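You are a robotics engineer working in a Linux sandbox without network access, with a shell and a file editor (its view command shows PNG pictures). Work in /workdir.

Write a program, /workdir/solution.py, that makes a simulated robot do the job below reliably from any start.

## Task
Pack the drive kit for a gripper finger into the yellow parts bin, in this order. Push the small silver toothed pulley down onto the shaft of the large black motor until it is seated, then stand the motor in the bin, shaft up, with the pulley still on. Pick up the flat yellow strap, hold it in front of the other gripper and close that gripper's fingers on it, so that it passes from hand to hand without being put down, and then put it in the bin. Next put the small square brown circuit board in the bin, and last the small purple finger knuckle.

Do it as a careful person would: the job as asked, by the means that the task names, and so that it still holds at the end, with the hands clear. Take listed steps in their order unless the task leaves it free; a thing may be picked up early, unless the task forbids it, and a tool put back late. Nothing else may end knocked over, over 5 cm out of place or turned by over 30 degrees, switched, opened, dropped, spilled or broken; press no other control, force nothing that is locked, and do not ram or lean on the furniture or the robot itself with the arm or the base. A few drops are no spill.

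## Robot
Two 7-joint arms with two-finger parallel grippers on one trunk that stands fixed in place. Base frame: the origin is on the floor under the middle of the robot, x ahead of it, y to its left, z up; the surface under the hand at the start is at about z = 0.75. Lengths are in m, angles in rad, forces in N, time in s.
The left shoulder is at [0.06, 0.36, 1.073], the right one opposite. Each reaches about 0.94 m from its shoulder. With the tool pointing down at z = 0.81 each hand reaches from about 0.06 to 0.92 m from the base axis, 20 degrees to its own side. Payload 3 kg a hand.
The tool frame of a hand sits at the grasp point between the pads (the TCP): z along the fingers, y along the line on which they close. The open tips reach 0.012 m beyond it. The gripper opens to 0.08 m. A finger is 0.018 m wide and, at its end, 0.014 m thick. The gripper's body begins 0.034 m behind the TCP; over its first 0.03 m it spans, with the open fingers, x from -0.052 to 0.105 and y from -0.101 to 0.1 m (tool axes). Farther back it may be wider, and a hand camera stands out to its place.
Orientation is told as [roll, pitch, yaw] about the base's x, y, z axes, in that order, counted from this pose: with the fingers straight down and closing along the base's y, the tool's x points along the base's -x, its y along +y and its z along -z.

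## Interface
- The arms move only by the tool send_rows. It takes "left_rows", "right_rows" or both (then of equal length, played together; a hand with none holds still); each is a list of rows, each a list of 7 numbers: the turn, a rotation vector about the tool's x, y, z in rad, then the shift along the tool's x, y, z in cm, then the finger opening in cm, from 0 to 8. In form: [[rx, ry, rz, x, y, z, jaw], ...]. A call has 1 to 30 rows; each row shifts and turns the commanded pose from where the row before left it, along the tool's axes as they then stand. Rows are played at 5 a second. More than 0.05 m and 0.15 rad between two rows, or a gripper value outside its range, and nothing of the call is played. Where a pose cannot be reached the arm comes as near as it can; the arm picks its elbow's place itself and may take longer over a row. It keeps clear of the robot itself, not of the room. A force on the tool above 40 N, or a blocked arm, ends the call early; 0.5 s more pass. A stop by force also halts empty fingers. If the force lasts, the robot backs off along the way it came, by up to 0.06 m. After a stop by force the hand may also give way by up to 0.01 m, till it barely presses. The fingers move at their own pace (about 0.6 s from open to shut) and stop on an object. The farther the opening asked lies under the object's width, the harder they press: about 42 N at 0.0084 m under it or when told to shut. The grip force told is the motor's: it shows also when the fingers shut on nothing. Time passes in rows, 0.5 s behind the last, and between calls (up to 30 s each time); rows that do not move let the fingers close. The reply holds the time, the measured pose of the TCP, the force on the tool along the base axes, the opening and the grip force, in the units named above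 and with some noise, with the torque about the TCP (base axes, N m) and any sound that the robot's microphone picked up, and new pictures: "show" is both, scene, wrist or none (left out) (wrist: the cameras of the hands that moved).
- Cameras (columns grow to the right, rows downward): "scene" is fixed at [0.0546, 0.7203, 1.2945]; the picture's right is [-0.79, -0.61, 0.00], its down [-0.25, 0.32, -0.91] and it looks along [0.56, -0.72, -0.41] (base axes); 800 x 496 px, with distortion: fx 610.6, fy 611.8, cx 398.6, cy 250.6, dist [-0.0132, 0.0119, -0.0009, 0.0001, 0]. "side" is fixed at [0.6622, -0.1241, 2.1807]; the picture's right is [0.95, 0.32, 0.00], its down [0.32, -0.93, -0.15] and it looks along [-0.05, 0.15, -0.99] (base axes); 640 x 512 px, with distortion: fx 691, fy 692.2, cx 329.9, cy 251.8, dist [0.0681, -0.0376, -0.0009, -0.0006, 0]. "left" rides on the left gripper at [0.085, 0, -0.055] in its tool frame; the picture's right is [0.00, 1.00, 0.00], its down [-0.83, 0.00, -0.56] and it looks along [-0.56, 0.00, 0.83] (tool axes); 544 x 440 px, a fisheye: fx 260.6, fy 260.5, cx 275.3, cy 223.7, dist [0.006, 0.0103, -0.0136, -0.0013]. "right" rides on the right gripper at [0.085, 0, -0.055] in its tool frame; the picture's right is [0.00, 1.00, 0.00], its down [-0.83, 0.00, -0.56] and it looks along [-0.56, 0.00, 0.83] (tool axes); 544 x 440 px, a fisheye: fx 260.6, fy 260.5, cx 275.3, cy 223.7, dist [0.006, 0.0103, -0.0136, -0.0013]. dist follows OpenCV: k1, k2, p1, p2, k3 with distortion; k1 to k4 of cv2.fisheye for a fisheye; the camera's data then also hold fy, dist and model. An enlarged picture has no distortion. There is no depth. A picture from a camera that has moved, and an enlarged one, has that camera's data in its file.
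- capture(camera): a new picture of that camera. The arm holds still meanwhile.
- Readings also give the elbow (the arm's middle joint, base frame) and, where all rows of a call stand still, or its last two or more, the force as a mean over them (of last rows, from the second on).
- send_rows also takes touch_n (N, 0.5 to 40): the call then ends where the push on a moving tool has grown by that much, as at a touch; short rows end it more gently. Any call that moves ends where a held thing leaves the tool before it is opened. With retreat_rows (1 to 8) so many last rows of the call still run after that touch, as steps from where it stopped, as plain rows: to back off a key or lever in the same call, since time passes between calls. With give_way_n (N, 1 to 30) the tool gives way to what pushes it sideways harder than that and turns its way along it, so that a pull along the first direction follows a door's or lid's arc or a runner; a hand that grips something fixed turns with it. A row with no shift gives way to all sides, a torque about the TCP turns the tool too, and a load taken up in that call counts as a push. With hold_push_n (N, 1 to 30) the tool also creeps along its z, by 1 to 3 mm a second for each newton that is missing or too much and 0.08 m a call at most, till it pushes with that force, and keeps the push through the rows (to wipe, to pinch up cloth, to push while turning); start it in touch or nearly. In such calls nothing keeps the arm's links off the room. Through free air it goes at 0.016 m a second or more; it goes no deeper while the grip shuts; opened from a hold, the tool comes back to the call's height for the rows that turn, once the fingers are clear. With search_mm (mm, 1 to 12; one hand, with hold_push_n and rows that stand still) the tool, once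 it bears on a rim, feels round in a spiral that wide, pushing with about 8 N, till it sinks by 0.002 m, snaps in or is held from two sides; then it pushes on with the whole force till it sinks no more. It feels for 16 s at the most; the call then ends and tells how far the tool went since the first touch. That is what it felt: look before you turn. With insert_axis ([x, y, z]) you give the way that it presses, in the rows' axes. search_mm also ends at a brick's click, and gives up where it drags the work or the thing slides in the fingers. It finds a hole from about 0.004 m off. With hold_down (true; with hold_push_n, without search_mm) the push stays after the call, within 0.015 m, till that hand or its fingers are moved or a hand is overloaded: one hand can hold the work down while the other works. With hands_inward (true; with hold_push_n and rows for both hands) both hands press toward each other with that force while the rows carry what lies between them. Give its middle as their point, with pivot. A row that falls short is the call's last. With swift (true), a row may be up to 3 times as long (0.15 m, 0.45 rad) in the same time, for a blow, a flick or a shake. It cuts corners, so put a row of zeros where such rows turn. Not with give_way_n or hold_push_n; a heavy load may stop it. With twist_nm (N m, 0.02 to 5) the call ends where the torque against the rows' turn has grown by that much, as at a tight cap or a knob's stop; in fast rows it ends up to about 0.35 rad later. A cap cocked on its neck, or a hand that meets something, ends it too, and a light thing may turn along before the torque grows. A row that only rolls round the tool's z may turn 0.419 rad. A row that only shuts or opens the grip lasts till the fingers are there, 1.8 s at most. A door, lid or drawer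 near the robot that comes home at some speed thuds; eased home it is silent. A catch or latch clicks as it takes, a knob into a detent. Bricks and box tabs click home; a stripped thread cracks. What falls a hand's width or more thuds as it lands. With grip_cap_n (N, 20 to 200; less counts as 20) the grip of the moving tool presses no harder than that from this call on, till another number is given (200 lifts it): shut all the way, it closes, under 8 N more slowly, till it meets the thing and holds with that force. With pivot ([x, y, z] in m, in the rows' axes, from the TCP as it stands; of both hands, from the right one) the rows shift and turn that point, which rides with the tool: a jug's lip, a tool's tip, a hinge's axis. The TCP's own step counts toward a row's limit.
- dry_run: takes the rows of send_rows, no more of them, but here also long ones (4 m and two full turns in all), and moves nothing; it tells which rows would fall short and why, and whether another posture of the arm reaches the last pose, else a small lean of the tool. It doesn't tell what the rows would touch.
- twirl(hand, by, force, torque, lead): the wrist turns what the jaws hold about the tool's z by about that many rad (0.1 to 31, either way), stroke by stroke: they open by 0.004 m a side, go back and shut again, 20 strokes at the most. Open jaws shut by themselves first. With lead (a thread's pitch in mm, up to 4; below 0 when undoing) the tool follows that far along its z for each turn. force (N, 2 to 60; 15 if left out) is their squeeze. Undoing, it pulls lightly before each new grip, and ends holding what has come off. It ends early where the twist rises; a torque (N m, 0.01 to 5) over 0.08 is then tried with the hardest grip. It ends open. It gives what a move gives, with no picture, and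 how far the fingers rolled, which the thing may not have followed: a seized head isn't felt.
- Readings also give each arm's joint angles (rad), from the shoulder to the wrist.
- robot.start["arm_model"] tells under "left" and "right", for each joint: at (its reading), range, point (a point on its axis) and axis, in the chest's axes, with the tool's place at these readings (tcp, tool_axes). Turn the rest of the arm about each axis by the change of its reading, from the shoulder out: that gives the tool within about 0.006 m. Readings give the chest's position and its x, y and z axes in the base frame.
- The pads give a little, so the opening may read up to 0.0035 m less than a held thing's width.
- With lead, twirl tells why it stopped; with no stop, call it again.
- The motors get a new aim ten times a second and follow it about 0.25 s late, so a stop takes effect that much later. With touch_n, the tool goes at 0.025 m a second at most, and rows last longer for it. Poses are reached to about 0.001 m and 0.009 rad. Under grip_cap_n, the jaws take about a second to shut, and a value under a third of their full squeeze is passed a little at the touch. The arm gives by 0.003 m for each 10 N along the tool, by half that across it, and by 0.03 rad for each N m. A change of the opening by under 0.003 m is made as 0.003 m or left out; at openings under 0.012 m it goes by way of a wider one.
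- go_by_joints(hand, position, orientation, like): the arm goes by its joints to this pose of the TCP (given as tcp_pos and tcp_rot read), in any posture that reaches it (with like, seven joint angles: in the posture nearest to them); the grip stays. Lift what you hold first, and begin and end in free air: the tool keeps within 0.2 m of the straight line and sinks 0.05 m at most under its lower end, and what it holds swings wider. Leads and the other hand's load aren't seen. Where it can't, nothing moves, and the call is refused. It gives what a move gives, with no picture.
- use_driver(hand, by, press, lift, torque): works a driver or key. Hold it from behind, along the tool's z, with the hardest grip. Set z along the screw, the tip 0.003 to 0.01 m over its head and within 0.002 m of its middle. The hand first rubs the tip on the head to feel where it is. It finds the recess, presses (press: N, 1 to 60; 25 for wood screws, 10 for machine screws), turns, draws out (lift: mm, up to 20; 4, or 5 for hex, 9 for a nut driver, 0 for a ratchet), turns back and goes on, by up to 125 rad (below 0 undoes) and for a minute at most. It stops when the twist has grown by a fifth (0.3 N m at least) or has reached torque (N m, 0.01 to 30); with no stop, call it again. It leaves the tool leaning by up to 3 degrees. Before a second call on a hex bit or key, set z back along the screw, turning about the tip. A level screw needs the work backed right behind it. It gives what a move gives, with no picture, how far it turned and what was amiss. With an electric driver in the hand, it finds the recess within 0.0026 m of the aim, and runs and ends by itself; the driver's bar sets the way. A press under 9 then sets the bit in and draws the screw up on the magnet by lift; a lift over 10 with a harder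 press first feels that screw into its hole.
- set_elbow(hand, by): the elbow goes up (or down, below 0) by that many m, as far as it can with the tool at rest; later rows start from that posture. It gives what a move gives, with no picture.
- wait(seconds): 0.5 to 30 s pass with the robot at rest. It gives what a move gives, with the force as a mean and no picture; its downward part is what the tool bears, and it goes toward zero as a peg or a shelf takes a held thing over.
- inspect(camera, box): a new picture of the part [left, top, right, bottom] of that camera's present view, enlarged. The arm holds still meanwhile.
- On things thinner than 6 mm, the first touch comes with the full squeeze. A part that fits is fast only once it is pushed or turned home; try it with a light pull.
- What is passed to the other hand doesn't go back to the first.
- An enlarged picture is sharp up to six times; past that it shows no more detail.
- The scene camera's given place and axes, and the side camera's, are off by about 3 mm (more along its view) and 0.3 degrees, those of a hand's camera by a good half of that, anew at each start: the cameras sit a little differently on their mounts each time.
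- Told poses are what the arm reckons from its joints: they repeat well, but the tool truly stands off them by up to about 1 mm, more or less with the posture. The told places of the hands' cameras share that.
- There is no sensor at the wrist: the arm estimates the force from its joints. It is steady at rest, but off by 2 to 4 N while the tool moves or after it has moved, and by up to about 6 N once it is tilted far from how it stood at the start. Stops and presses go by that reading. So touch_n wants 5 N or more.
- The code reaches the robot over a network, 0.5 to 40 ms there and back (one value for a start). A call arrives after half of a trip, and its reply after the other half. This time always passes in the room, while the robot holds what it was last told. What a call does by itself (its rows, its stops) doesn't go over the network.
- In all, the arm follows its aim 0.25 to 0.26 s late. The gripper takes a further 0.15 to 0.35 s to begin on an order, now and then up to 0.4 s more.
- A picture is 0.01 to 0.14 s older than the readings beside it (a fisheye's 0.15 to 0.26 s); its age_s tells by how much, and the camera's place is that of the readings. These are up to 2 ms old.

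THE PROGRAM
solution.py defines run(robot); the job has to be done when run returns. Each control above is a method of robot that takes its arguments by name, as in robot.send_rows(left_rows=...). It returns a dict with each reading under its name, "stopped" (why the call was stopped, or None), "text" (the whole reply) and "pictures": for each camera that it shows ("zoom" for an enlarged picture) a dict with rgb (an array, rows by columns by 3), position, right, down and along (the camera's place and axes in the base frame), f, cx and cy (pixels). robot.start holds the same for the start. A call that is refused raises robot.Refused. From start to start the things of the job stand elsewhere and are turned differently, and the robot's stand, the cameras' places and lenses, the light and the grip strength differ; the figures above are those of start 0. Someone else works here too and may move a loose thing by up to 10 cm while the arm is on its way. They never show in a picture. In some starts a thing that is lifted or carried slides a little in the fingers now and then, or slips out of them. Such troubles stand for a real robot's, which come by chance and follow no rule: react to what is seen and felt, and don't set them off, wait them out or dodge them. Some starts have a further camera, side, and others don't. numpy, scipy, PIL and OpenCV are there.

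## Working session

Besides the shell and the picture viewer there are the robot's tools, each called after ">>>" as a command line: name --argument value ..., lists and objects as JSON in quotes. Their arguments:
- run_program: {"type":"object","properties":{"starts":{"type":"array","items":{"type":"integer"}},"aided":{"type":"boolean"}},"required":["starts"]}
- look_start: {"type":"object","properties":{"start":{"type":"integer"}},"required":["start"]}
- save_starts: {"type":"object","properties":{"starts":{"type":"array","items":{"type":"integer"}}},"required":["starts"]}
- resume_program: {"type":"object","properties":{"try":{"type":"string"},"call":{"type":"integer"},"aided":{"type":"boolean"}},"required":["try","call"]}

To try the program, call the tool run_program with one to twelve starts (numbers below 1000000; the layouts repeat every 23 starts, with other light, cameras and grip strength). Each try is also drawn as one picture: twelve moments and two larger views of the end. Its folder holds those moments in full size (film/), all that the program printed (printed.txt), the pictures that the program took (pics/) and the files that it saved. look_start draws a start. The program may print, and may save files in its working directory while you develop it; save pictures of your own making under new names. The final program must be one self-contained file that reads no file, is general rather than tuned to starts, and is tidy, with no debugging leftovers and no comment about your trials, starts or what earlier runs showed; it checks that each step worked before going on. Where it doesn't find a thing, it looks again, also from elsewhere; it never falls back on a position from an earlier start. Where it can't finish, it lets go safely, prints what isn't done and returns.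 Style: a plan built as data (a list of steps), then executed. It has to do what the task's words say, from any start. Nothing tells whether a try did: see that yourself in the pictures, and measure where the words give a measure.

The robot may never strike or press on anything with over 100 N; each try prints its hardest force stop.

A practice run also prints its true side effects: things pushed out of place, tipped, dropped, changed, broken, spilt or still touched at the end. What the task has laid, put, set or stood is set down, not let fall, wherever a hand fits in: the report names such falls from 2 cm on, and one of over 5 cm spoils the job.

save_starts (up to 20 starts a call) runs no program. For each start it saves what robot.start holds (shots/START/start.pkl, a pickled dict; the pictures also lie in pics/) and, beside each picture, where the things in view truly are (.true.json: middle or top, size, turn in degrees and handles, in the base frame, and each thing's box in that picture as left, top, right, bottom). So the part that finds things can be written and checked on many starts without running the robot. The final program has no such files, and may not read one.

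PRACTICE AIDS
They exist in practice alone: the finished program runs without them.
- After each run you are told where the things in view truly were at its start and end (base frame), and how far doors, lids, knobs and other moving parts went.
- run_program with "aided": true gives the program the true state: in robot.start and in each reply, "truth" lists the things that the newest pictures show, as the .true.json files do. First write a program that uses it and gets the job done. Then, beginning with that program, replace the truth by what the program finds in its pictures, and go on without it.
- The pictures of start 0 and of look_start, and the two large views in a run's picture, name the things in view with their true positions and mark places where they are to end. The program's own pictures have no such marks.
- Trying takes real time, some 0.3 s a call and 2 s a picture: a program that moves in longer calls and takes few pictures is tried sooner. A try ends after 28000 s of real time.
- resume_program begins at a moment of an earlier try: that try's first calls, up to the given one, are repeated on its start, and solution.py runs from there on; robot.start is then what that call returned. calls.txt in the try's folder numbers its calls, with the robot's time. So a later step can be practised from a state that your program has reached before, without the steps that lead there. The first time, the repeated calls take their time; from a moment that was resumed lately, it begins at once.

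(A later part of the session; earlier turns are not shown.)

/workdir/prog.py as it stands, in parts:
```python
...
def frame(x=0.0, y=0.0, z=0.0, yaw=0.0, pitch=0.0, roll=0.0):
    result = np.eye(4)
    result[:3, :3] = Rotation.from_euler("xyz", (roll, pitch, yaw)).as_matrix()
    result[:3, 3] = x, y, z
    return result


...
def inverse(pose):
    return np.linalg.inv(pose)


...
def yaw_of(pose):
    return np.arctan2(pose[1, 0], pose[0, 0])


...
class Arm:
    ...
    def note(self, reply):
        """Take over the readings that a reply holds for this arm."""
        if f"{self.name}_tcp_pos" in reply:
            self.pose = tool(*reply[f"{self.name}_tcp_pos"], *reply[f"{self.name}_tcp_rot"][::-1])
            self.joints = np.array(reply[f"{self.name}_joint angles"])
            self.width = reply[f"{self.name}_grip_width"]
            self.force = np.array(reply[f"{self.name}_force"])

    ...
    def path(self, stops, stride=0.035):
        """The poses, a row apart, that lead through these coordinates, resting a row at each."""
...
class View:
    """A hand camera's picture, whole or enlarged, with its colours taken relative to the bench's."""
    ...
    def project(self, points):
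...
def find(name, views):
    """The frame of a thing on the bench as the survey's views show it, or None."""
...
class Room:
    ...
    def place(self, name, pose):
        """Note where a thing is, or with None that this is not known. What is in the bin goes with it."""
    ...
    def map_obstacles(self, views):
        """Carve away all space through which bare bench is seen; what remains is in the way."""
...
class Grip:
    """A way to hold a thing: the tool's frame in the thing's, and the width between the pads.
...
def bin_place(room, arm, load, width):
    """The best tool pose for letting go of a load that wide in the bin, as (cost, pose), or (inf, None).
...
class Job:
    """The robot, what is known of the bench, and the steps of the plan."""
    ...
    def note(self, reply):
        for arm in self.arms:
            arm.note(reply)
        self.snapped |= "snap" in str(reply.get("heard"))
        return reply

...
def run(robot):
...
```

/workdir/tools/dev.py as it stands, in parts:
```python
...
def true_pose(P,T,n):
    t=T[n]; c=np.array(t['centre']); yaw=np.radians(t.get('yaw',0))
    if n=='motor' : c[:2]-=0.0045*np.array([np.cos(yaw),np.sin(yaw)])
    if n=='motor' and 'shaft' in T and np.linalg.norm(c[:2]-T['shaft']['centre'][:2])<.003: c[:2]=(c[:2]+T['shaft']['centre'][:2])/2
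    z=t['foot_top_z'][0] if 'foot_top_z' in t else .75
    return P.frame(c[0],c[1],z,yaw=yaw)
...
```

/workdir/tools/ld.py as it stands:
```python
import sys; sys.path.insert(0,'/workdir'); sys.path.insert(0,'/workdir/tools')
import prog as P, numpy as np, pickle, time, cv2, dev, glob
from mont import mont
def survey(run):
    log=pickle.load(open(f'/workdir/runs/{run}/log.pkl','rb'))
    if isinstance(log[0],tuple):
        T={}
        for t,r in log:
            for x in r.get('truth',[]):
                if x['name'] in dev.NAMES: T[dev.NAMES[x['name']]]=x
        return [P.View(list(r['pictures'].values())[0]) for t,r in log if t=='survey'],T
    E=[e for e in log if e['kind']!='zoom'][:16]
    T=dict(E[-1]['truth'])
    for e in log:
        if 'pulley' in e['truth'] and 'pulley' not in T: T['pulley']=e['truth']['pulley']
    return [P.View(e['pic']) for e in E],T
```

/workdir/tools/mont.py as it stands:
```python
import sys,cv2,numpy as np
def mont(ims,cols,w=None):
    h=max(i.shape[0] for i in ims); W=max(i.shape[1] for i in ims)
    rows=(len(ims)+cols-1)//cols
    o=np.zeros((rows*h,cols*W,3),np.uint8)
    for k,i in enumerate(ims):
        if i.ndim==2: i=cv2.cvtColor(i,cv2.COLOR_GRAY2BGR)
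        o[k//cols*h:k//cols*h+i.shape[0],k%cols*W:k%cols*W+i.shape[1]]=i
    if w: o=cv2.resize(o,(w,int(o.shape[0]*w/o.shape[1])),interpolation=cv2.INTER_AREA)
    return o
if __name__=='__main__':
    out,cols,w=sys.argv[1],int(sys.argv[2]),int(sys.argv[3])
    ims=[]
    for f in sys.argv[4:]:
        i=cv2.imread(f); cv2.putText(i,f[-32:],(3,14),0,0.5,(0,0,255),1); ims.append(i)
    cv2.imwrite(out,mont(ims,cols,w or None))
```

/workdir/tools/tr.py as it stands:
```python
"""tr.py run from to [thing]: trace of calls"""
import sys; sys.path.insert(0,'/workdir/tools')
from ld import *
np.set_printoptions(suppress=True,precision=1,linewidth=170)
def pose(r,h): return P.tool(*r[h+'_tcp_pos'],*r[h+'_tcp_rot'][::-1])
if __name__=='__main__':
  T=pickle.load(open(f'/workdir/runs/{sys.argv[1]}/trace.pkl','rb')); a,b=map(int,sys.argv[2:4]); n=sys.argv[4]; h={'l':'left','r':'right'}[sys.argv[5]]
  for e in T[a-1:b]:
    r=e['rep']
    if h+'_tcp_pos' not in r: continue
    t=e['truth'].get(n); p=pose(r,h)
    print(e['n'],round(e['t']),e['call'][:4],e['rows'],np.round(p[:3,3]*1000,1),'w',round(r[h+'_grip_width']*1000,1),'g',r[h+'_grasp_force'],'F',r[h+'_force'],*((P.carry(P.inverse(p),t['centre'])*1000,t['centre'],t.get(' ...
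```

View /workdir/v/a.png

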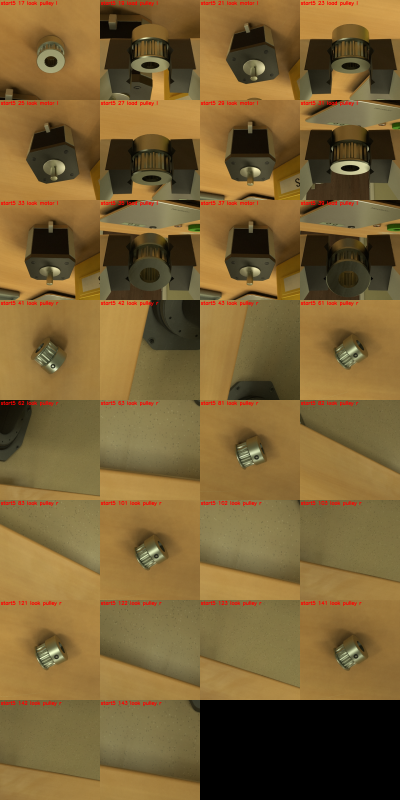

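```bash
cd /workdir && python - <<'E'
import pickle,numpy as np
T=pickle.load(open('runs/019_start5/trace.pkl','rb'))
for e in T[64:71]:
    print(e['n'],e['rep'].get('heard'),'|',e['rep'].get('stopped'),'|',[l for l in e['rep']['text'].split('\n') if 'left' not in l[:6] and 'right' not in l[:6] and 'chest' not in l][:4],e['rep']['left_ft_torque'], e['truth'].get('pulley'),e['truth'].get('motor',{}).get('centre'),e['truth'].get('shaft',{}).get('centre'))
E
grep -n "" runs/019_start5/calls.txt | sed -n 64,72p | cut -c1-400
for s in 49 52 68 8 18; do echo $s; n=$(grep -m1 'push ' runs/019_start$s/full.txt | sed 's/.*#\([0-9]*\)\].*/\1/'); h=$(grep -m1 'pulley [lr] ' runs/019_start$s/full.txt | sed 's/.*pulley \([lr]\) .*/\1/'); python tools/tr.py 019_start$s $((n-4)) $((n+1)) pulley $h; done
```

```text
65 None | None | ['time_s: 95.1'] [0.16, 0.03, -0.03] {'name': 'toothed pulley', 'centre': [0.753, -0.034, 0.83], 'size': [0.018, 0.017, 0.016], 'yaw': 72.0, 'tilt': 0, 'foot_top_z': [0.822, 0.838]} [0.75, -0.036, 0.775] [0.754, -0.034, 0.809]
66 None | None | ['time_s: 97.8'] [0.04, -0.02, -0.06] {'name': 'toothed pulley', 'centre': [0.754, -0.034, 0.811], 'size': [0.018, 0.017, 0.016], 'yaw': 71.0, 'tilt': 0, 'foot_top_z': [0.803, 0.819]} [0.75, -0.036, 0.775] [0.754, -0.034, 0.809]
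67 None | stopped in row 8 (left hand): the force on the tool passed its limit at 44 N (the readings are from after the stop); the commanded pose is now the measured one | ['time_s: 99.8', 'stops so far: 1, the hardest at 44 N', 'stopped in row 8 (left hand): the force on the tool passed its limit at 44 N (the readings are from after the stop); the commanded pose is now the measured one'] [0.21, -0.24, 0.06] {'name': 'toothed pulley', 'centre': [0.755, -0.035, 0.81], 'size': [0.018, 0.017, 0.016], 'yaw': 75.0, 'tilt': 0, 'foot_top_z': [0.802, 0.818]} [0.751, -0.037, 0.775] [0.754, -0.035, 0.809]
68 None | None | ['time_s: 103.6', 'stops so far: 1, the hardest at 44 N'] [0.41, 0.09, -0.05] {'name': 'toothed pulley', 'centre': [0.756, -0.036, 0.81], 'size': [0.018, 0.017, 0.016], 'yaw': 75.0, 'tilt': 0, 'foot_top_z': [0.802, 0.818]} [0.752, -0.038, 0.775] [0.756, -0.036, 0.809]
69 None | None | ['time_s: 104.5', 'stops so far: 1, the hardest at 44 N'] [0.36, -0.01, -0.02] {'name': 'toothed pulley', 'centre': [0.756, -0.036, 0.81], 'size': [0.018, 0.017, 0.016], 'yaw': 75.0, 'tilt': 0, 'foot_top_z': [0.802, 0.818]} [0.752, -0.038, 0.775] [0.756, -0.036, 0.809]
70 None | None | ['time_s: 105.6', 'stops so far: 1, the hardest at 44 N'] [0.04, -0.25, -0.06] {'name': 'toothed pulley', 'centre': [0.755, -0.035, 0.837], 'size': [0.018, 0.017, 0.016], 'yaw': 75.0, 'tilt': 0, 'foot_top_z': [0.829, 0.845]} [0.751, -0.037, 0.775] [0.755, -0.035, 0.809]
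71 None | None | ['time_s: 106.7', 'stops so far: 1, the hardest at 44 N'] [0.04, 0.06, -0.02] {'name': 'toothed pulley', 'centre': [0.753, -0.035, 0.861], 'size': [0.018, 0.017, 0.016], 'yaw': 75.0, 'tilt': 1, 'foot_top_z': [0.853, 0.869]} [0.751, -0.037, 0.775] [0.755, -0.035, 0.809]
64:64 93.4 s send_rows
65:65 95.1 s send_rows
66:66 97.8 s send_rows
67:67 99.8 s send_rows
68:68 103.6 s send_rows
69:69 104.5 s send_rows
70:70 105.6 s send_rows
71:71 106.7 s send_rows
72:72 107.7 s wait
49
64 87 send 2 [ 702.3 -310.8  862.9] w 16.6 g 30.9 F [-1.0, 0.9, -1.9] [-0.6  0.2  7.9] [0.703, -0.311, 0.855] 1  
65 89 send 7 [ 702.4 -311.7  838. ] w 16.6 g 30.5 F [-0.3, 1.3, -1.7] [-0.6  0.   8. ] [0.703, -0.312, 0.83] 1  
66 92 send 12 [ 701.4 -311.3  819.3] w 16.6 g 31.4 F [0.3, 1.2, -0.4] [-0.8 -0.3  8.3] [0.702, -0.312, 0.811] 1 stopped in row 12 (right hand): the force on the tool changed by as mu 
67 94 send 10 [ 702.2 -311.3  817.7] w 16.6 g 30.6 F [-12.4, 0.7, 29.9] [-0.  -0.8  7.7] [0.702, -0.312, 0.81] 1  snap
68 95 send 2 [ 702.7 -311.4  817.9] w 16.6 g 30.7 F [-4.7, 1.6, 14.3] [-0.4 -0.4  7.9] [0.703, -0.312, 0.81] 0  
69 97 send 1 [ 702.6 -311.4  817.8] w 33.5 g 0.0 F [0.1, 1.1, -0.3] [-0.6 -0.4  7.8] [0.703, -0.312, 0.81] 0  
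52
65 91 send 6 [ 568.2 -263.1  838.1] w 17.1 g 27.6 F [0.3, -0.7, 2.5] [-0.6 -0.5  7.1] [0.569, -0.263, 0.831] 0  
66 92 send 12 [ 568.6 -263.   831.7] w 17.1 g 27.8 F [0.4, -0.9, 2.4] [-1.   0.4  6.7] [0.569, -0.262, 0.825] 0 stopped in row 5 (right hand): the force on the tool changed by as muc 
67 110 send 10 [ 568.5 -264.1  817.5] w 16.8 g 27.5 F [4.0, 1.3, 9.8] [-0.4 -0.2  6.5] [0.569, -0.264, 0.811] 0  
68 113 send 10 [ 568.7 -263.7  812.9] w 16.8 g 27.9 F [-1.1, 0.3, 30.1] [-0.7  0.3  2.9] [0.569, -0.263, 0.81] 0  snap
69 114 send 2 [ 568.4 -263.8  812.9] w 16.8 g 28.4 F [3.0, 1.3, 13.3] [-0.3  0.8  2.9] [0.568, -0.263, 0.81] 0  
70 116 send 1 [ 568.3 -263.8  812.8] w 33.9 g 0.0 F [1.6, -0.5, 1.5] [0.4 0.1 2.8] [0.568, -0.264, 0.81] 0  
68
64 94 send 7 [609.   51.  837.1] w 17.2 g 33.7 F [-1.0, 0.9, 0.5] [ 0.1 -0.   8.1] [0.609, 0.051, 0.829] 1  
65 96 send 12 [608.8  51.4 832. ] w 17.2 g 34.4 F [-1.1, -0.1, -1.0] [-0.1 -0.4  8. ] [0.609, 0.051, 0.824] 1 stopped in row 6 (right hand): the force on the tool changed by as muc 
66 114 send 10 [609.2  51.7 818.1] w 16.7 g 34.2 F [-1.8, 1.8, 6.8] [-0.6 -0.7  7.1] [0.61, 0.051, 0.811] 0  
67 117 send 10 [610.4  51.7 813.5] w 16.7 g 34.4 F [-8.8, -3.3, 31.1] [ 0.5 -0.7  3.5] [0.61, 0.051, 0.81] 0  snap
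68 118 send 2 [610.5  51.7 813.5] w 16.7 g 33.8 F [-1.4, 2.6, 14.3] [ 0.6 -0.7  3.5] [0.61, 0.051, 0.81] 0  
69 120 send 1 [610.4  51.6 813.4] w 33.7 g 0.0 F [-1.1, 0.7, 0.8] [ 0.5 -0.6  3.4] [0.61, 0.051, 0.81] 0  
8
64 91 send 2 [ 696.1 -221.1  863.1] w 16.8 g 31.9 F [-1.9, 1.7, 1.9] [ 1.1 -0.4  8.1] [0.695, -0.221, 0.855] 1  
65 93 send 6 [ 696.1 -221.4  840. ] w 16.8 g 31.8 F [-1.0, -0.2, 1.6] [ 1.2 -0.2  9. ] [0.695, -0.221, 0.831] 1  
66 96 send 12 [ 696.6 -220.9  819.8] w 16.8 g 32.2 F [-2.2, -1.2, 4.6] [ 0.5 -0.4  8.8] [0.696, -0.221, 0.811] 0  
67 98 send 10 [ 696.9 -221.2  818.3] w 16.8 g 31.7 F [-11.8, -2.8, 29.4] [ 1.  -0.3  8.3] [0.696, -0.221, 0.81] 0  snap
68 99 send 2 [ 697.2 -221.1  818.3] w 16.6 g 32.3 F [-5.3, -2.4, 15.5] [ 1.2 -0.5  8.3] [0.696, -0.221, 0.81] 0  
69 101 send 1 [ 697.1 -221.2  818.1] w 33.6 g 0.0 F [-1.2, -0.6, -0.1] [ 1.1 -0.4  8.1] [0.696, -0.221, 0.81] 0  
18
64 97 send 2 [412.1 -78.2 862.3] w 16.5 g 29.1 F [-0.2, -0.8, -0.4] [ 0.3 -0.9  8.3] [0.413, -0.078, 0.854] 0  
65 98 send 6 [409.8 -78.2 840.3] w 16.5 g 29.0 F [0.6, -1.1, -0.2] [ 0.4 -1.2  8.3] [0.411, -0.078, 0.832] 0  
66 100 send 12 [410.6 -78.  833.7] w 16.5 g 29.3 F [0.2, -1.2, 0.7] [ 0.3 -0.4  8.7] [0.411, -0.078, 0.825] 1 stopped in row 5 (right hand): the force on the tool changed by as muc 
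67 106 send 10 [411.4 -77.4 817.5] w 16.5 g 29.1 F [-1.7, -2.5, -1.1] [-0.1 -0.7  7.5] [0.412, -0.077, 0.81] 0 stopped in row 10 (right hand): it sank and bears again, or is held fr snap
68 107 send 1 [411.4 -77.3 817.5] w 16.5 g 28.6 F [-1.8, -3.2, -1.2] [ 0.  -0.6  7.5] [0.412, -0.077, 0.81] 0  
69 108 send 1 [412.1 -76.7 817.6] w 33.6 g 0.2 F [-0.6, -0.8, -1.0] [0.3 0.3 7.6] [0.412, -0.077, 0.81] 0  
```

```bash
cd /workdir && python tools/tr.py 019_start68 211 226 board l; echo; python tools/tr.py 019_start52 82 104 motor l; cat tools/sl.py; python tools/sl.py 019_start49 019_start52 019_start68 019_start8 019_start18 2>&1 | tail -40
```

```text
211 383 send 1 [442.4  86.7 862.4] w 51.8 g 0.0 F [-0.8, -0.7, -1.0] [-12.3   0.6 110.4] [0.454, 0.084, 0.752] 0  
212 384 send 2 [442.2  87.9 862.3] w 51.8 g 0.1 F [-1.7, -1.3, 0.7] [-12.   -0.7 110.3] [0.454, 0.084, 0.752] 0  
213 389 send 19 [442.3  87.6 774.7] w 51.8 g 0.0 F [-1.1, 0.5, 1.3] [-12.1  -0.2  22.8] [0.454, 0.084, 0.752] 0  
214 391 send 8 [443.1  87.2 762.3] w 51.8 g 0.1 F [-0.9, 0.5, 2.0] [-11.4  -0.1  10.3] [0.454, 0.084, 0.752] 0  
215 392 send 1 [443.1  87.  762.3] w 33.0 g 20.0 F [-1.2, 0.3, 2.8] [-11.3   0.1  10.3] [0.454, 0.084, 0.752] 0  
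216 394 send 7 [449.8  84.7 771.5] w 33.1 g 20.1 F [-4.2, -0.9, 9.5] [-11.8   0.2   9.1] [0.456, 0.083, 0.758] 22  
217 396 send 7 [449.   85.9 765. ] w 33.4 g 18.8 F [-3.4, 0.7, 3.5] [-10.2  -0.1   6. ] [0.455, 0.084, 0.755] 9 stopped in row 6 (left hand): the force on the tool changed by as much 
218 397 send 1 [449.1  85.9 765. ] w 33.1 g 33.1 F [-2.2, -0.4, 0.7] [-10.1  -0.2   6. ] [0.455, 0.084, 0.755] 8  
219 399 send 4 [448.9  85.2 805.1] w 33.1 g 33.0 F [-0.3, 0.7, -0.8] [-10.4  -0.4   6. ] [0.455, 0.083, 0.795] 9  
220 400 wait 0 [448.9  85.2 805. ] w 33.1 g 32.8 F [-0.3, 0.7, -0.9] [-10.4  -0.4   5.9] [0.455, 0.083, 0.795] 9  
223 406 send 30 [637.4  75.8 954.8] w 6.6 g 0.1 F [-1.0, -0.2, -1.2] [ -4.4 -12.7 203.6] [0.616, 0.07, 0.752] 0 stopped in row 23 (left hand): the held thing left the tool; the comma thud
224 408 wait 0 [637.2  75.7 954.6] w 0.0 g 26.0 F [-1.5, -0.2, -0.6] [ -3.9 -12.7 203.4] [0.616, 0.07, 0.752] 0  
225 414 send 17 [ 339.8  460.1 1120.5] w 0.0 g 26.9 F [-0.2, -2.1, -1.0] [-274.3 -389.9  370.1] [0.616, 0.07, 0.752] 0  
226 417 send 6 [ 340.9  459.3 1280.1] w 0.0 g 26.9 F [-1.6, -1.2, -2.1] [-273.3 -388.8  529.4] [0.616, 0.07, 0.752] 0  

82 136 send 2 [ 567.7 -263.   898.6] w 75.0 g 0.1 F [-0.1, 2.4, -1.4] [-33.3   5.  119. ] [0.567, -0.268, 0.775] 0  
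83 141 send 19 [ 569.2 -262.8  811.1] w 75.0 g 0.1 F [-0.7, 0.9, -0.7] [-10.9   5.5  34.4] [0.567, -0.268, 0.775] 0  
84 143 send 8 [ 568.3 -263.2  799.1] w 75.0 g 0.1 F [-0.2, 0.9, -0.8] [-6.7  5.  23.2] [0.567, -0.268, 0.775] 0  
85 144 send 1 [ 568.2 -263.2  799.2] w 57.0 g 27.8 F [-1.4, 3.9, -1.0] [-6.7  5.  23.3] [0.567, -0.268, 0.775] 0  
86 146 send 4 [ 568.5 -262.5  838.7] w 57.0 g 27.9 F [-1.2, 0.4, -8.0] [-6.8  4.8 22.7] [0.567, -0.267, 0.815] 0  
87 149 send 30 [ 595.8 -178.4  955.4] w 0.0 g 21.4 F [-0.2, -0.7, -0.3] [-50.    7.9 176. ] [0.581, -0.206, 0.775] 0 stopped in row 12 (left hand): the held thing left the tool; the comma thud
88 150 wait 0 [ 595.5 -178.8  955.5] w 0.0 g 21.4 F [-0.8, -0.3, -0.9] [-49.6   8.  176.1] [0.581, -0.206, 0.775] 0  
89 153 send 3 [ 590.9 -184.   896.8] w 0.0 g 21.4 F [0.0, 0.5, -0.1] [-17.5  16.9 121.8] [0.581, -0.206, 0.775] 0  
90 154 wait 0 [ 591.  -183.9  897.1] w 0.0 g 21.4 F [0.0, 0.5, -0.2] [-17.6  16.8 122.1] [0.581, -0.206, 0.775] 0  
93 162 send 25 [ 579.6 -199.9  897.2] w 0.0 g 21.8 F [0.7, 0.4, -0.3] [ -1.3  -6.2 122.2] [0.581, -0.206, 0.775] 0  
94 162 wait 0 [ 579.7 -199.8  897.2] w 0.0 g 21.8 F [0.8, 0.3, -0.3] [ -1.2  -6.3 122.2] [0.581, -0.206, 0.775] 0  
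97 165 send 1 [ 579.7 -199.8  897.2] w 75.0 g 0.0 F [0.7, 0.3, -0.2] [ -1.2  -6.3 122.2] [0.581, -0.206, 0.775] 0  
98 166 send 2 [ 579.7 -199.7  897.1] w 75.0 g 0.1 F [0.5, 0.6, -0.5] [ -1.3  -6.4 122.1] [0.581, -0.206, 0.775] 0  
99 170 send 19 [ 580.  -200.5  809.2] w 75.0 g 0.0 F [-0.1, 0.8, 0.7] [-0.8 -5.5 34.2] [0.581, -0.206, 0.775] 0  
100 172 send 8 [ 579.8 -200.3  796.7] w 75.0 g 0.1 F [0.2, 0.5, -1.0] [-0.8 -5.7 21.7] [0.581, -0.206, 0.775] 0  
101 174 send 1 [ 579.7 -200.5  796.9] w 57.0 g 28.0 F [0.8, -0.7, -0.8] [-1.  -4.5 21.9] [0.581, -0.205, 0.775] 0  
102 175 send 4 [ 579.6 -200.7  836.3] w 57.0 g 27.9 F [-0.1, 0.0, -7.1] [-1.1 -4.3 21.3] [0.581, -0.205, 0.815] 0  
103 179 send 16 [700.6 119.  956. ] w 57.0 g 28.3 F [0.3, 0.3, -7.2] [-0.4 -4.8 27. ] [0.698, 0.115, 0.929] 0  
104 180 wait 0 [700.6 118.6 955.8] w 57.0 g 28.2 F [0.1, -0.2, -7.2] [-0.2 -4.5 27.8] [0.698, 0.115, 0.928] 0  
"""slides of held things per run"""
import sys; sys.path.insert(0,'/workdir/tools')
from tr import *
for run in sys.argv[1:]:
    T=pickle.load(open(f'/workdir/runs/{run}/trace.pkl','rb')); last={}; out=[]
    for e in T:
        r=e['rep']
        for h,l in e['loads'].items():
            if not l: last.pop(h,None); continue
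            if h+'_tcp_pos' in r and l[0] in e['truth']:
                p=pose(r,h); c=P.carry(P.inverse(p),e['truth'][l[0]]['centre'])*1000
                if h not in last: last[h]=c,e['t'],p[2,3]; out.append(f"\n   {l[0]} {h[0]} g{r[h+'_grasp_force']:.0f} #{e['n']} {c}")
                elif np.linalg.norm(c-last[h][0])>1.3: out.append(f"| #{e['n']} +{e['t']-last[h][1]:.0f}s {c-last[h][0]}"); last[h]=c,*last[h][1:]
    print(run,*out)
   knuckle l g28 #263 [0.8 0.1 8.2]
019_start68 
   pulley r g34 #52 [-0.2  0.4  7. ] | #56 +6s [ 0.1 -0.8  1. ] | #67 +35s [ 0.6 -0.3 -4.5] 
   motor l g35 #85 [-17.6   0.4  21.6] 
   strap l g33 #108 [-33.5   0.2  10.5] 
   strap r g20 #128 [ 0.3  0.9 11. ] | #129 +2s [-0.7 -0.1  1.5] | #137 +11s [-1.   0.1  1.2] 
   strap r g18 #150 [ 0.1  0.5 10.7] | #151 +2s [-0.7 -0.5  1.5] | #160 +13s [ 1.1  0.8 -0.1] 
   strap r g20 #172 [-0.9  0.2 11.2] | #180 +15s [ 0.4 -1.1  0.6] 
   strap l g34 #188 [-34.9  -0.1   2.6] 
   board l g20 #216 [-11.8   0.2   9.1] | #217 +2s [ 1.6 -0.3 -3.2] | #223 +12s [  5.8 -12.5 197.6] 
   board l g34 #277 [-4.7 -0.2 13.6] 
   board l g20 #296 [-10.8  -0.1   9.3] | #297 +2s [ 1.1  0.3 -3.2] | #307 +22s [-1.1  0.3  1.6] 
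   knuckle l g34 #325 [-1.4 -0.2  7.1]
019_start8 
   pulley r g33 #53 [ 1.1 -0.7  8.4] 
   motor r g32 #84 [-5.2  4.5 22.7] 
   strap r g19 #107 [ 0.5 -0.3 10.6] | #114 +11s [-0.3  0.6  1.3] 
   strap l g32 #123 [-36.3  -0.2   4.3] | #133 +26s [ 0.3  0.5 -1.9] 
   board r g19 #150 [-9.9  0.1  9.6] | #151 +2s [ 0.1  0.3 -3.3] 
   board l g19 #173 [-12.5   0.3   9.6] | #174 +2s [ 0.6 -0.2 -4.2] | #187 +26s [ 0.6 -0.6  1.1] 
   knuckle l g32 #203 [-1.7 -0.4  7.7]
019_start18 
   pulley r g29 #53 [ 0.6 -0.6  8.6] 
   motor l g29 #85 [ 0.4 -4.3 22.3] 
   strap r g16 #109 [-31.9  -0.4  -1.4] | #110 +2s [ 0.   0.  -1.9] 
   strap l g29 #132 [-19.2   0.1  11. ] | #137 +13s [-0.3 -0.5 -1.2] 
   strap l g29 #153 [34.5  0.3  9.9] | #160 +14s [-1.   0.1  0.9] 
   strap l g29 #172 [35.2 -0.2 10.4] 
   strap l g29 #190 [34.1  0.2  9.6] 
   strap l g28 #209 [34.5  0.1 11.3] 
   strap l g29 #228 [34.   0.   9.6] 
   strap l g29 #246 [34.5  0.1 10.5] 
   strap l g29 #265 [34.3  0.2 10.2] 
   strap l g29 #283 [34.9  0.2 10.1] 
   strap l g29 #301 [34.6  0.7 10.9] 
   strap l g29 #320 [35.1  0.5 10.8] | #327 +14s [ 1.   0.2 -1. ] 
   strap l g29 #339 [34.5  0.4 10.8] 
   strap l g29 #357 [34.6  0.9 10.9] 
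   strap l g29 #376 [33.7  0.3 10. ] 
   strap l g29 #394 [34.5  0.2 10.1]
```

```bash
cd /workdir && python tools/tr.py 019_start18 103 143 strap r | head -22;  python tools/tr.py 019_start18 127 143 strap l; cat tools/mock.py
```

```text
104 180 send 1 [ 556.1 -198.8  861.7] w 36.7 g 0.0 F [0.5, -1.0, -1.0] [-32.6  -2.8 109.8] [0.572, -0.17, 0.752] 0  
105 181 send 2 [ 557.2 -200.8  861.6] w 36.7 g 0.1 F [0.9, -1.7, -0.8] [-33.9  -1.  109.7] [0.572, -0.17, 0.752] 0  
106 186 send 19 [ 557.3 -201.4  773.6] w 36.7 g 0.0 F [-0.2, -0.4, 0.4] [-34.8  -0.6  21.4] [0.572, -0.17, 0.752] 0  
107 188 send 7 [ 557.3 -200.9  762.5] w 36.7 g 0.2 F [-0.8, -0.7, 0.7] [-34.2  -0.9  10.5] [0.572, -0.17, 0.752] 0  
108 189 send 1 [ 557.3 -200.9  762.5] w 17.1 g 19.3 F [-0.9, -0.7, 0.8] [-34.2  -0.9  10.5] [0.572, -0.17, 0.752] 0  
109 191 send 7 [ 559.6 -195.4  769.1] w 17.1 g 16.3 F [-0.4, -3.3, 1.5] [-31.9  -0.4  -1.4] [0.572, -0.169, 0.756] 5  
110 193 send 6 [ 559.6 -194.2  764.7] w 17.1 g 16.4 F [-1.1, -4.3, 2.8] [-31.9  -0.4  -3.3] [0.572, -0.167, 0.753] 1 stopped in row 6 (right hand): the force on the tool changed by as muc 
111 194 send 1 [ 559.6 -194.2  764.7] w 16.8 g 29.1 F [0.1, -4.4, 0.8] [-31.9  -0.4  -3.3] [0.572, -0.167, 0.753] 1  
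112 196 send 4 [ 559.3 -194.   803.7] w 16.8 g 29.2 F [0.0, -3.2, -0.3] [-31.9  -0.8  -3.3] [0.572, -0.167, 0.792] 1  
113 197 wait 0 [ 559.4 -194.   803.5] w 16.8 g 28.9 F [0.1, -3.3, -0.4] [-31.7  -0.7  -3.5] [0.572, -0.167, 0.792] 1  
116 206 send 29 [500.9 119.5 802.1] w 16.8 g 29.1 F [-0.3, -2.6, 0.7] [-32.   -1.   -3.2] [0.502, 0.15, 0.792] 2  
117 208 send 2 [499.6 120.2 802.2] w 16.8 g 29.0 F [0.0, -2.5, 0.8] [-31.   -0.6  -3.7] [0.5, 0.15, 0.793] 2  
118 210 send 8 [500.6 120.8 772.8] w 16.8 g 29.7 F [1.1, -3.5, 0.6] [-31.6  -0.3  -3.3] [0.501, 0.151, 0.763] 2  
119 212 send 8 [500.6 119.7 764.3] w 16.8 g 29.3 F [0.4, -1.6, 2.4] [-31.9  -0.3  -2.9] [0.501, 0.15, 0.754] 2 stopped in row 8 (right hand): the force on the tool changed by as muc 
120 213 send 1 [500.6 119.7 764.3] w 32.8 g 0.1 F [0.5, -1.4, 2.1] [-32.7  -0.3  -1.1] [0.501, 0.15, 0.752] 0  
121 215 send 6 [500.7 119.8 864.1] w 32.8 g 0.1 F [-1.0, -1.9, 1.2] [-73.2  -0.4  90.1] [0.501, 0.15, 0.752] 0  
122 223 send 28 [ 339.  -459.4 1119.6] w 32.8 g 0.0 F [0.7, -0.7, -1.1] [-163.2  609.8  366.4] [0.501, 0.15, 0.752] 0  
123 227 send 15 [ 338.9 -459.6 1119.7] w 32.8 g 0.1 F [0.4, -0.3, -1.2] [-161.7  609.6  367.9] [0.501, 0.15, 0.752] 0  
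124 228 wait 0 [ 339.  -459.5 1119.7] w 32.8 g 0.1 F [0.4, -0.2, -1.2] [-163.2  609.2  367.7] [0.501, 0.15, 0.752] 0  
127 230 send 1 [ 338.9 -459.6 1119.7] w 32.8 g 0.0 F [0.5, -0.1, -1.0] [-163.   609.3  367.9] [0.501, 0.15, 0.752] 0  
128 231 send 2 [ 338.9 -459.6 1119.7] w 32.8 g 0.0 F [0.6, -0.2, -1.1] [-163.   609.3  367.9] [0.501, 0.15, 0.752] 0  
129 235 send 19 [ 338.9 -459.6 1119.7] w 32.8 g 0.1 F [1.4, -1.0, 0.0] [-163.   609.3  367.9] [0.501, 0.15, 0.752] 0  
127 230 send 1 [499.1 167.9 862.3] w 35.8 g 0.0 F [-0.4, 0.4, 1.1] [-17.9   1.9 110.3] [0.501, 0.15, 0.752] 0  
128 231 send 2 [501.  169.2 862.1] w 35.8 g 0.0 F [0.6, -0.1, 1.4] [-19.2  -0.  110.1] [0.501, 0.15, 0.752] 0  
129 235 send 19 [501.1 168.8 773.9] w 35.8 g 0.0 F [-1.7, 0.4, 2.3] [-18.8   0.1  21.9] [0.501, 0.15, 0.752] 0  
130 237 send 7 [500.3 169.1 762.3] w 35.8 g 0.0 F [-0.8, 0.4, 1.3] [-19.1   0.7  10.3] [0.501, 0.15, 0.752] 0  
131 238 send 1 [500.3 169.1 762.3] w 16.8 g 29.4 F [-0.5, 0.2, 1.5] [-19.1  -0.3  10.3] [0.5, 0.15, 0.752] 0  
132 240 send 4 [499.9 169.2 802. ] w 16.8 g 28.9 F [0.3, 0.1, -1.4] [-19.2   0.1  11. ] [0.5, 0.15, 0.791] 0  
133 241 wait 0 [499.9 169.2 802. ] w 16.8 g 28.8 F [0.1, -0.1, -1.5] [-19.2   0.1  11. ] [0.5, 0.15, 0.791] 0  
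136 251 send 30 [500.2 -97.1 883.9] w 16.8 g 29.0 F [-0.2, 0.0, 0.8] [-19.9   0.2  10.7] [0.52, -0.097, 0.873] 1  
137 253 send 7 [ 540.6 -150.6  804. ] w 16.8 g 29.5 F [-0.6, 0.3, 0.7] [-19.5  -0.4   9.8] [0.56, -0.151, 0.794] 1  
138 254 send 2 [ 540.2 -149.7  804.1] w 16.8 g 28.7 F [0.1, 0.1, 0.6] [-18.9  -0.3   9.9] [0.559, -0.15, 0.794] 1  
139 256 send 7 [ 540.1 -149.6  774.7] w 16.8 g 28.8 F [-1.4, 0.2, 0.8] [-19.   -0.3  10.5] [0.559, -0.15, 0.764] 1  
140 258 send 7 [ 539.4 -149.6  762.7] w 16.8 g 29.1 F [-0.1, -0.6, 2.5] [-19.7  -0.4  10.5] [0.559, -0.15, 0.752] 0  
141 259 send 1 [ 539.5 -149.6  762.6] w 32.8 g 0.1 F [-0.2, -0.3, 2.3] [-19.6  -0.4  10.4] [0.559, -0.15, 0.752] 0  
142 261 send 6 [ 539.3 -149.8  862.9] w 32.8 g 0.1 F [-0.5, -0.3, 2.3] [-20.6   0.1 110.7] [0.559, -0.15, 0.752] 0  
143 275 send 30 [ 525.6 -150.7  902.9] w 32.8 g 0.1 F [-0.6, -0.5, 0.1] [ 32.6  -0.5 151.1] [0.559, -0.15, 0.752] 0  
"""Kinematic mock: runs the plan on every layout with true places and a shifted real obstacle map."""
import sys; sys.path.insert(0,'/workdir/tools')
from ld import *
from summ import truth
import warnings; warnings.simplefilter('ignore')
import os, io, contextlib, traceback
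from scipy import ndimage
Rot=P.Rotation
if not os.path.exists('/workdir/v/gap.npy'):
    V,T=survey('010_start107')
    class R: start=pickle.load(open('/workdir/shots/0/start.pkl','rb'))
    j=P.Job(R); j.find_all(V); j.room.map_obstacles(V); np.save('/workdir/v/gap.npy',j.room.gap)
GAP=np.load('/workdir/v/gap.npy')
for f in('bin_stays','shows_pulley_on','shows_strap_at','shows_colour_in'): setattr(P,f,lambda *a:True)
P.refine=lambda n,v,g,b:(1,g)
class Mock:
    class Refused(Exception): pass
    def __init__(s,st):
        s.start=st; s.a={n:P.Arm(n,st) for n in('left','right')}; s.t=0; s.job=None; s.minc=1; s.calls=0; s.w={'left':.08,'right':.08}
    def reply(s,**k):
        r=dict(stopped=None,text='',time_s=s.t,**k)
        for n,a in s.a.items():
            r[n+'_tcp_pos']=a.pose[:3,3]; r[n+'_tcp_rot']=Rot.from_matrix((a.pose@P.FINGERS_DOWN)[:3,:3]).as_euler('xyz'); r[n+'_joint angles']=a.joints; r[n+'_grip_width']=s.w[n]; r[n+'_force']=[0,0,0]
        return r
    def send_rows(s,left_rows=None,right_rows=None,**kw):
        s.calls+=1; out={}
        for n,rows in(('left',left_rows),('right',right_rows)):
            if not rows: continue
            a=s.a[n]; assert len(rows)<=30
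            for r in rows:
                assert np.linalg.norm(r[:3])<=.15 and np.linalg.norm(r[3:6])<=5 and 0<=r[6]<=8,r
                S=np.eye(4); S[:3,:3]=Rot.from_rotvec(r[:3]).as_matrix(); S[:3,3]=np.array(r[3:6])/100
                a.pose=a.pose@S; q,ok=a.solve(a.joints[None],a.pose[None],4); a.joints=q[0]
                if not ok[0]: print('  !! unreachable',n,np.round(a.pose[:3,3],3),np.round(a.joints,2))
                s.t+=.2
            if 'hold_push_n' in kw: out['heard']='snap'
            s.w[n]=r[6]/100 if r[6] else (s.w[n] if s.job.arms[n=='right'].load else s.expect-.001)
        s.t+=.5
        return s.reply(**out)
    def go_by_joints(s,hand,position,orientation,like):
        a=s.a[hand]; a.joints=np.array(like); a.pose=a.forward(a.joints[None])[2][0]; print('  reset',hand); return s.reply()
def trial(layout,seed=None,verbose=False):
    T=truth(layout); T={dev.NAMES[k]:v for k,v in T.items() if k in dev.NAMES}|{'head':T['camera head']}
    shift=np.array(T['head']['centre'][:2])-(.793,-.314)
    things={n:dev.true_pose(P,T,n) for n in P.SIZE if n in T}; things['pulley']=P.frame(.630+shift[0],-.150+shift[1],.75)
    m=Mock(pickle.load(open(f'/workdir/shots/{layout}/start.pkl','rb')))
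    gap=ndimage.shift(GAP,(shift[0]/.008,shift[1]/.008,0),order=1,mode='nearest')
    note=''
    if seed is not None:
        rng=np.random.default_rng(seed); room=P.Room(); room.gap=gap; room.things=things
        for _ in range(100):
            n=rng.choice(['motor','pulley','strap','board','knuckle']); a=rng.uniform(0,6.3); d=rng.uniform(.04,.1)
            new=P.frame(d*np.cos(a),d*np.sin(a))@things[n]@P.frame(yaw=rng.uniform(-.5,.5))
            if room.distance(P.carry(new,P.SURFACE[n]),(n,)).min()>.03 and np.abs(P.carry(P.inverse(things['bin']),new[:3,3])[:2]/(.075,.117)).max()>1 and new[0,3]>.42+shift[0]+.0: things[n]=new; note=f'moved {n} to {np.round(new[:2,3],3)}'; break
    class J(P.Job):
        def __init__(s,r): super().__init__(r); m.job=s
        def survey(s):
            x,y,z,*_=P.SURVEY[-1]
            s.play({a:a.path([a.coordinates(P.tool(x,a.side*y,z))]) for a in s.arms}); s.room.gap=gap; s.surveys+=1; s.room.things.update({n:p for n,p in things.items() if n not in s.put_away and not s.holder(n) and n not in s.room.things})
        def look(s,*a): pass
        def look_at_load(s,*a): pass
        def view(s,*a): pass
        def enlarge(s,*a): pass
        def let_go(s,arm,o):
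            if arm.load and s.room.in_bin(arm.load[0]):
                name=arm.load[0]; fall=P.carry(arm.pose@arm.load[1],P.SURFACE[name])[:,2].mean()-.754-P.SURFACE[name][:,2].mean()
                L=P.inverse(s.room.things['bin'])@s.room.things[name]; print(f'  {name[:2]} {arm.name[0]} ({L[0,3]*1000:.0f},{L[1,3]*1000:.0f}) f{fall*1000:.0f}',end=';')
            super().let_go(arm,o)
        def shut_on(s,arm,grip):
            m.expect=grip.width
            if grip.name!='strap' or grip.style[1]==0:
                c=s.room.clearance([arm.pose],P.hand_points(grip.opening),(grip.name,))[0]
                if c<.008 or grip.style[3] or not grip.firm: print(f'  [{grip.name} clear {c*1000:.0f} pitch {np.degrees(grip.style[3]):.0f}{" weak"*(not grip.firm)}]',end='')
            return super().shut_on(arm,grip)
        def make_reachable(s,name,*a): print('  RELAY',name,end=''); super().make_reachable(name,*a)
    old=P.Job; P.Job=J; buf=io.StringIO(); t0=time.time()
    try:
        with contextlib.redirect_stdout(buf):
            try: P.run(m)
            except Exception: traceback.print_exc(file=sys.stdout)
    finally: P.Job=old
    txt=' '.join(l.split('done:')[0].split('push None')[0] if not l.startswith('NOT') else 'NOT DONE' for l in buf.getvalue().splitlines())
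    print(layout,note,f'{m.t:.0f}s cpu {time.time()-t0:.0f}s',' '.join(txt.split())[:420],flush=True)
if __name__=='__main__':
    seed=int(sys.argv[1])
    for l in map(int,sys.argv[2:]): trial(l,None if seed<0 else seed*100+l)
```

```bash
cd /workdir && cat > tools/redo.py <<'E'
"""helpers: rebuild a Job's room from a run's log"""
import sys; sys.path.insert(0,'/workdir/tools')
from ld import *
np.set_printoptions(suppress=True,precision=3,linewidth=170)
def rebuild(run,n):
    log=pickle.load(open(f'/workdir/runs/{run}/log.pkl','rb'))
    s=int(run.split('start')[1])
    class R: start=pickle.load(open(f'/workdir/shots/{s%23}/start.pkl','rb'))
    j=P.Job(R)
    E=[e for e in log if e['tag']=='survey'][:16]; later=[e for e in log if e['tag']!='survey'][0]
    V=[P.View(e['pic'],later['tint'][e['cam']],e['arms'][e['cam']]['pose'][:3,:3]@later['mount'][e['cam']]) for e in E]
    for name in P.SIZE: j.room.place(name,P.find(name,V))
    j.room.map_obstacles(V)
    e=[e for e in log if e['n']<=n][-1]; j.room.things=dict(e['things'])
    T=pickle.load(open(f'/workdir/runs/{run}/trace.pkl','rb'))
    for t in T[:n]:
        for a in j.arms: a.note(t['rep'])
    for a in j.arms: a.load=e['arms'][a.name]['load']
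    return j,log,V
E
python - <<'E'
import sys; sys.path.insert(0,'/workdir/tools')
from redo import *
j,log,V=rebuild('019_start18',103)
r=j.room
L=P.inverse(r.things['bin'])@r.things['motor']; print(L[:3,3],np.degrees(P.yaw_of(L)))
g=P.Grip('strap',0,.018,-.007,shift=.036)
for a in j.arms: print(a.name,P.bin_place(r,a,g.load,g.width))
for dy in (0.001,0.002,0.003,0.004):
  r2=P.copy.copy(r); r2.things=dict(r.things); r2.things['motor']=r.things['bin']@P.frame(y=dy)@L
  print(dy,[P.bin_place(r2,a,g.load,g.width)[0] for a in j.arms])
e=[e for e in log if e['tag']=='check motor'][0]; L=P.inverse(e['things']['bin'])@e['things']['motor']; print('planned',L[:3,3])
tb=dev.true_pose(P,e['truth'],'bin'); tm=dev.true_pose(P,e['truth'],'motor'); print('true',(P.inverse(tb)@tm)[:3,3])
for s in (49,52,68,8):
    log=pickle.load(open(f'/workdir/runs/019_start{s}/log.pkl','rb'))
    e=[e for e in log if e['tag']=='check motor'][0]; f=[e for e in log if e['tag']=='check strap'][0]
    tb=dev.true_pose(P,e['truth'],'bin'); tm=dev.true_pose(P,e['truth'],'motor')
    print(s,'planned',(P.inverse(e['things']['bin'])@e['things']['motor'])[:2,3],'measured',(P.inverse(f['things']['bin'])@f['things']['motor'])[:2,3],'true',(P.inverse(tb)@tm)[:2,3])
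E
```

```text
[-0.024 -0.01   0.004] -90.48956627285303
left (np.float64(6.299462974967145), array([[-0.495,  0.792, -0.356,  0.569],
       [ 0.711,  0.605,  0.359,  0.045],
       [ 0.5  , -0.075, -0.863,  0.812],
       [ 0.   ,  0.   ,  0.   ,  1.   ]]))
right (np.float64(0.7852732073629713), array([[ 0.544, -0.838, -0.042,  0.627],
       [-0.78 , -0.487, -0.393, -0.024],
       [ 0.309,  0.246, -0.919,  0.786],
       [ 0.   ,  0.   ,  0.   ,  1.   ]]))
0.001 [np.float64(5.6775715242242475), np.float64(0.7852732073629713)]
0.002 [np.float64(5.512304210488376), np.float64(0.7852732073629713)]
0.003 [np.float64(5.000642830507081), np.float64(0.7852732073629713)]
0.004 [np.float64(5.000642830507081), np.float64(0.7852732073629713)]
planned [-0.024 -0.012  0.004]
true [-0.025 -0.012  0.004]
49 planned [-0.024 -0.012] measured [-0.024 -0.013] true [-0.022 -0.013]
52 planned [-0.023 -0.012] measured [-0.024 -0.012] true [-0.024 -0.012]
68 planned [-0.014 -0.012] measured [-0.012 -0.012] true [-0.01  -0.012]
8 planned [ 0.015 -0.016] measured [ 0.017 -0.014] true [ 0.017 -0.015]
```

```bash
cd /workdir && python - <<'E'
import sys; sys.path.insert(0,'/workdir/tools')
from redo import *
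ims=[]
for s in (49,8,68):
    log=pickle.load(open(f'/workdir/runs/019_start{s}/log.pkl','rb'))
    E=[e for e in log if e['tag']=='look motor' and e['kind']=='zoom']
    e=E[1]; print(e['truth']['shaft'],e['truth']['pulley'],e['truth']['motor'])
    for e,z in((E[0],.06),(E[1],.06)):
        v=P.View(e['pic'],(0,0)); c=v.project(np.array(e['truth']['shaft']['centre'])).astype(int)
        im=e['pic']['rgb'][max(c[1]-130,0):c[1]+130,max(c[0]-130,0):c[0]+130,::-1]; ims.append(cv2.resize(im,(400,400)))
cv2.imwrite('v/a.png',np.vstack([np.hstack(ims[0::2]),np.hstack(ims[1::2])]))
E
```

```text
{'name': 'large stepper motor shaft', 'centre': [0.703, -0.312, 0.809], 'moves': 'turns', 'axis': [0.0, 0.0, 1.0], 'pivot': [0.703, -0.312, 0.801], 'now': -0.0, 'shut_open': [0.0, 360.0]} {'name': 'toothed pulley', 'centre': [0.703, -0.312, 0.81], 'size': [0.018, 0.017, 0.016], 'yaw': 44.0, 'tilt': 0, 'foot_top_z': [0.802, 0.818]} {'name': 'large stepper motor', 'centre': [0.702, -0.307, 0.775], 'size': [0.066, 0.057, 0.051], 'yaw': 105.0, 'tilt': 0, 'foot_top_z': [0.75, 0.801]}
{'name': 'large stepper motor shaft', 'centre': [0.696, -0.221, 0.809], 'moves': 'turns', 'axis': [0.0, 0.0, 1.0], 'pivot': [0.696, -0.221, 0.801], 'now': -0.2, 'shut_open': [0.0, 360.0]} {'name': 'toothed pulley', 'centre': [0.696, -0.221, 0.81], 'size': [0.018, 0.017, 0.016], 'yaw': 11.0, 'tilt': 0, 'foot_top_z': [0.802, 0.818]} {'name': 'large stepper motor', 'centre': [0.692, -0.22, 0.775], 'size': [0.066, 0.057, 0.051], 'yaw': 176.0, 'tilt': 0, 'foot_top_z': [0.75, 0.801]}
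{'name': 'large stepper motor shaft', 'centre': [0.61, 0.051, 0.809], 'moves': 'turns', 'axis': [0.0, 0.0, 1.0], 'pivot': [0.61, 0.051, 0.801], 'now': -1.5, 'shut_open': [0.0, 360.0]} {'name': 'toothed pulley', 'centre': [0.61, 0.051, 0.81], 'size': [0.018, 0.017, 0.016], 'yaw': 0.0, 'tilt': 0, 'foot_top_z': [0.802, 0.818]} {'name': 'large stepper motor', 'centre': [0.614, 0.052, 0.775], 'size': [0.066, 0.057, 0.051], 'yaw': 11.0, 'tilt': 0, 'foot_top_z': [0.75, 0.801]}
```

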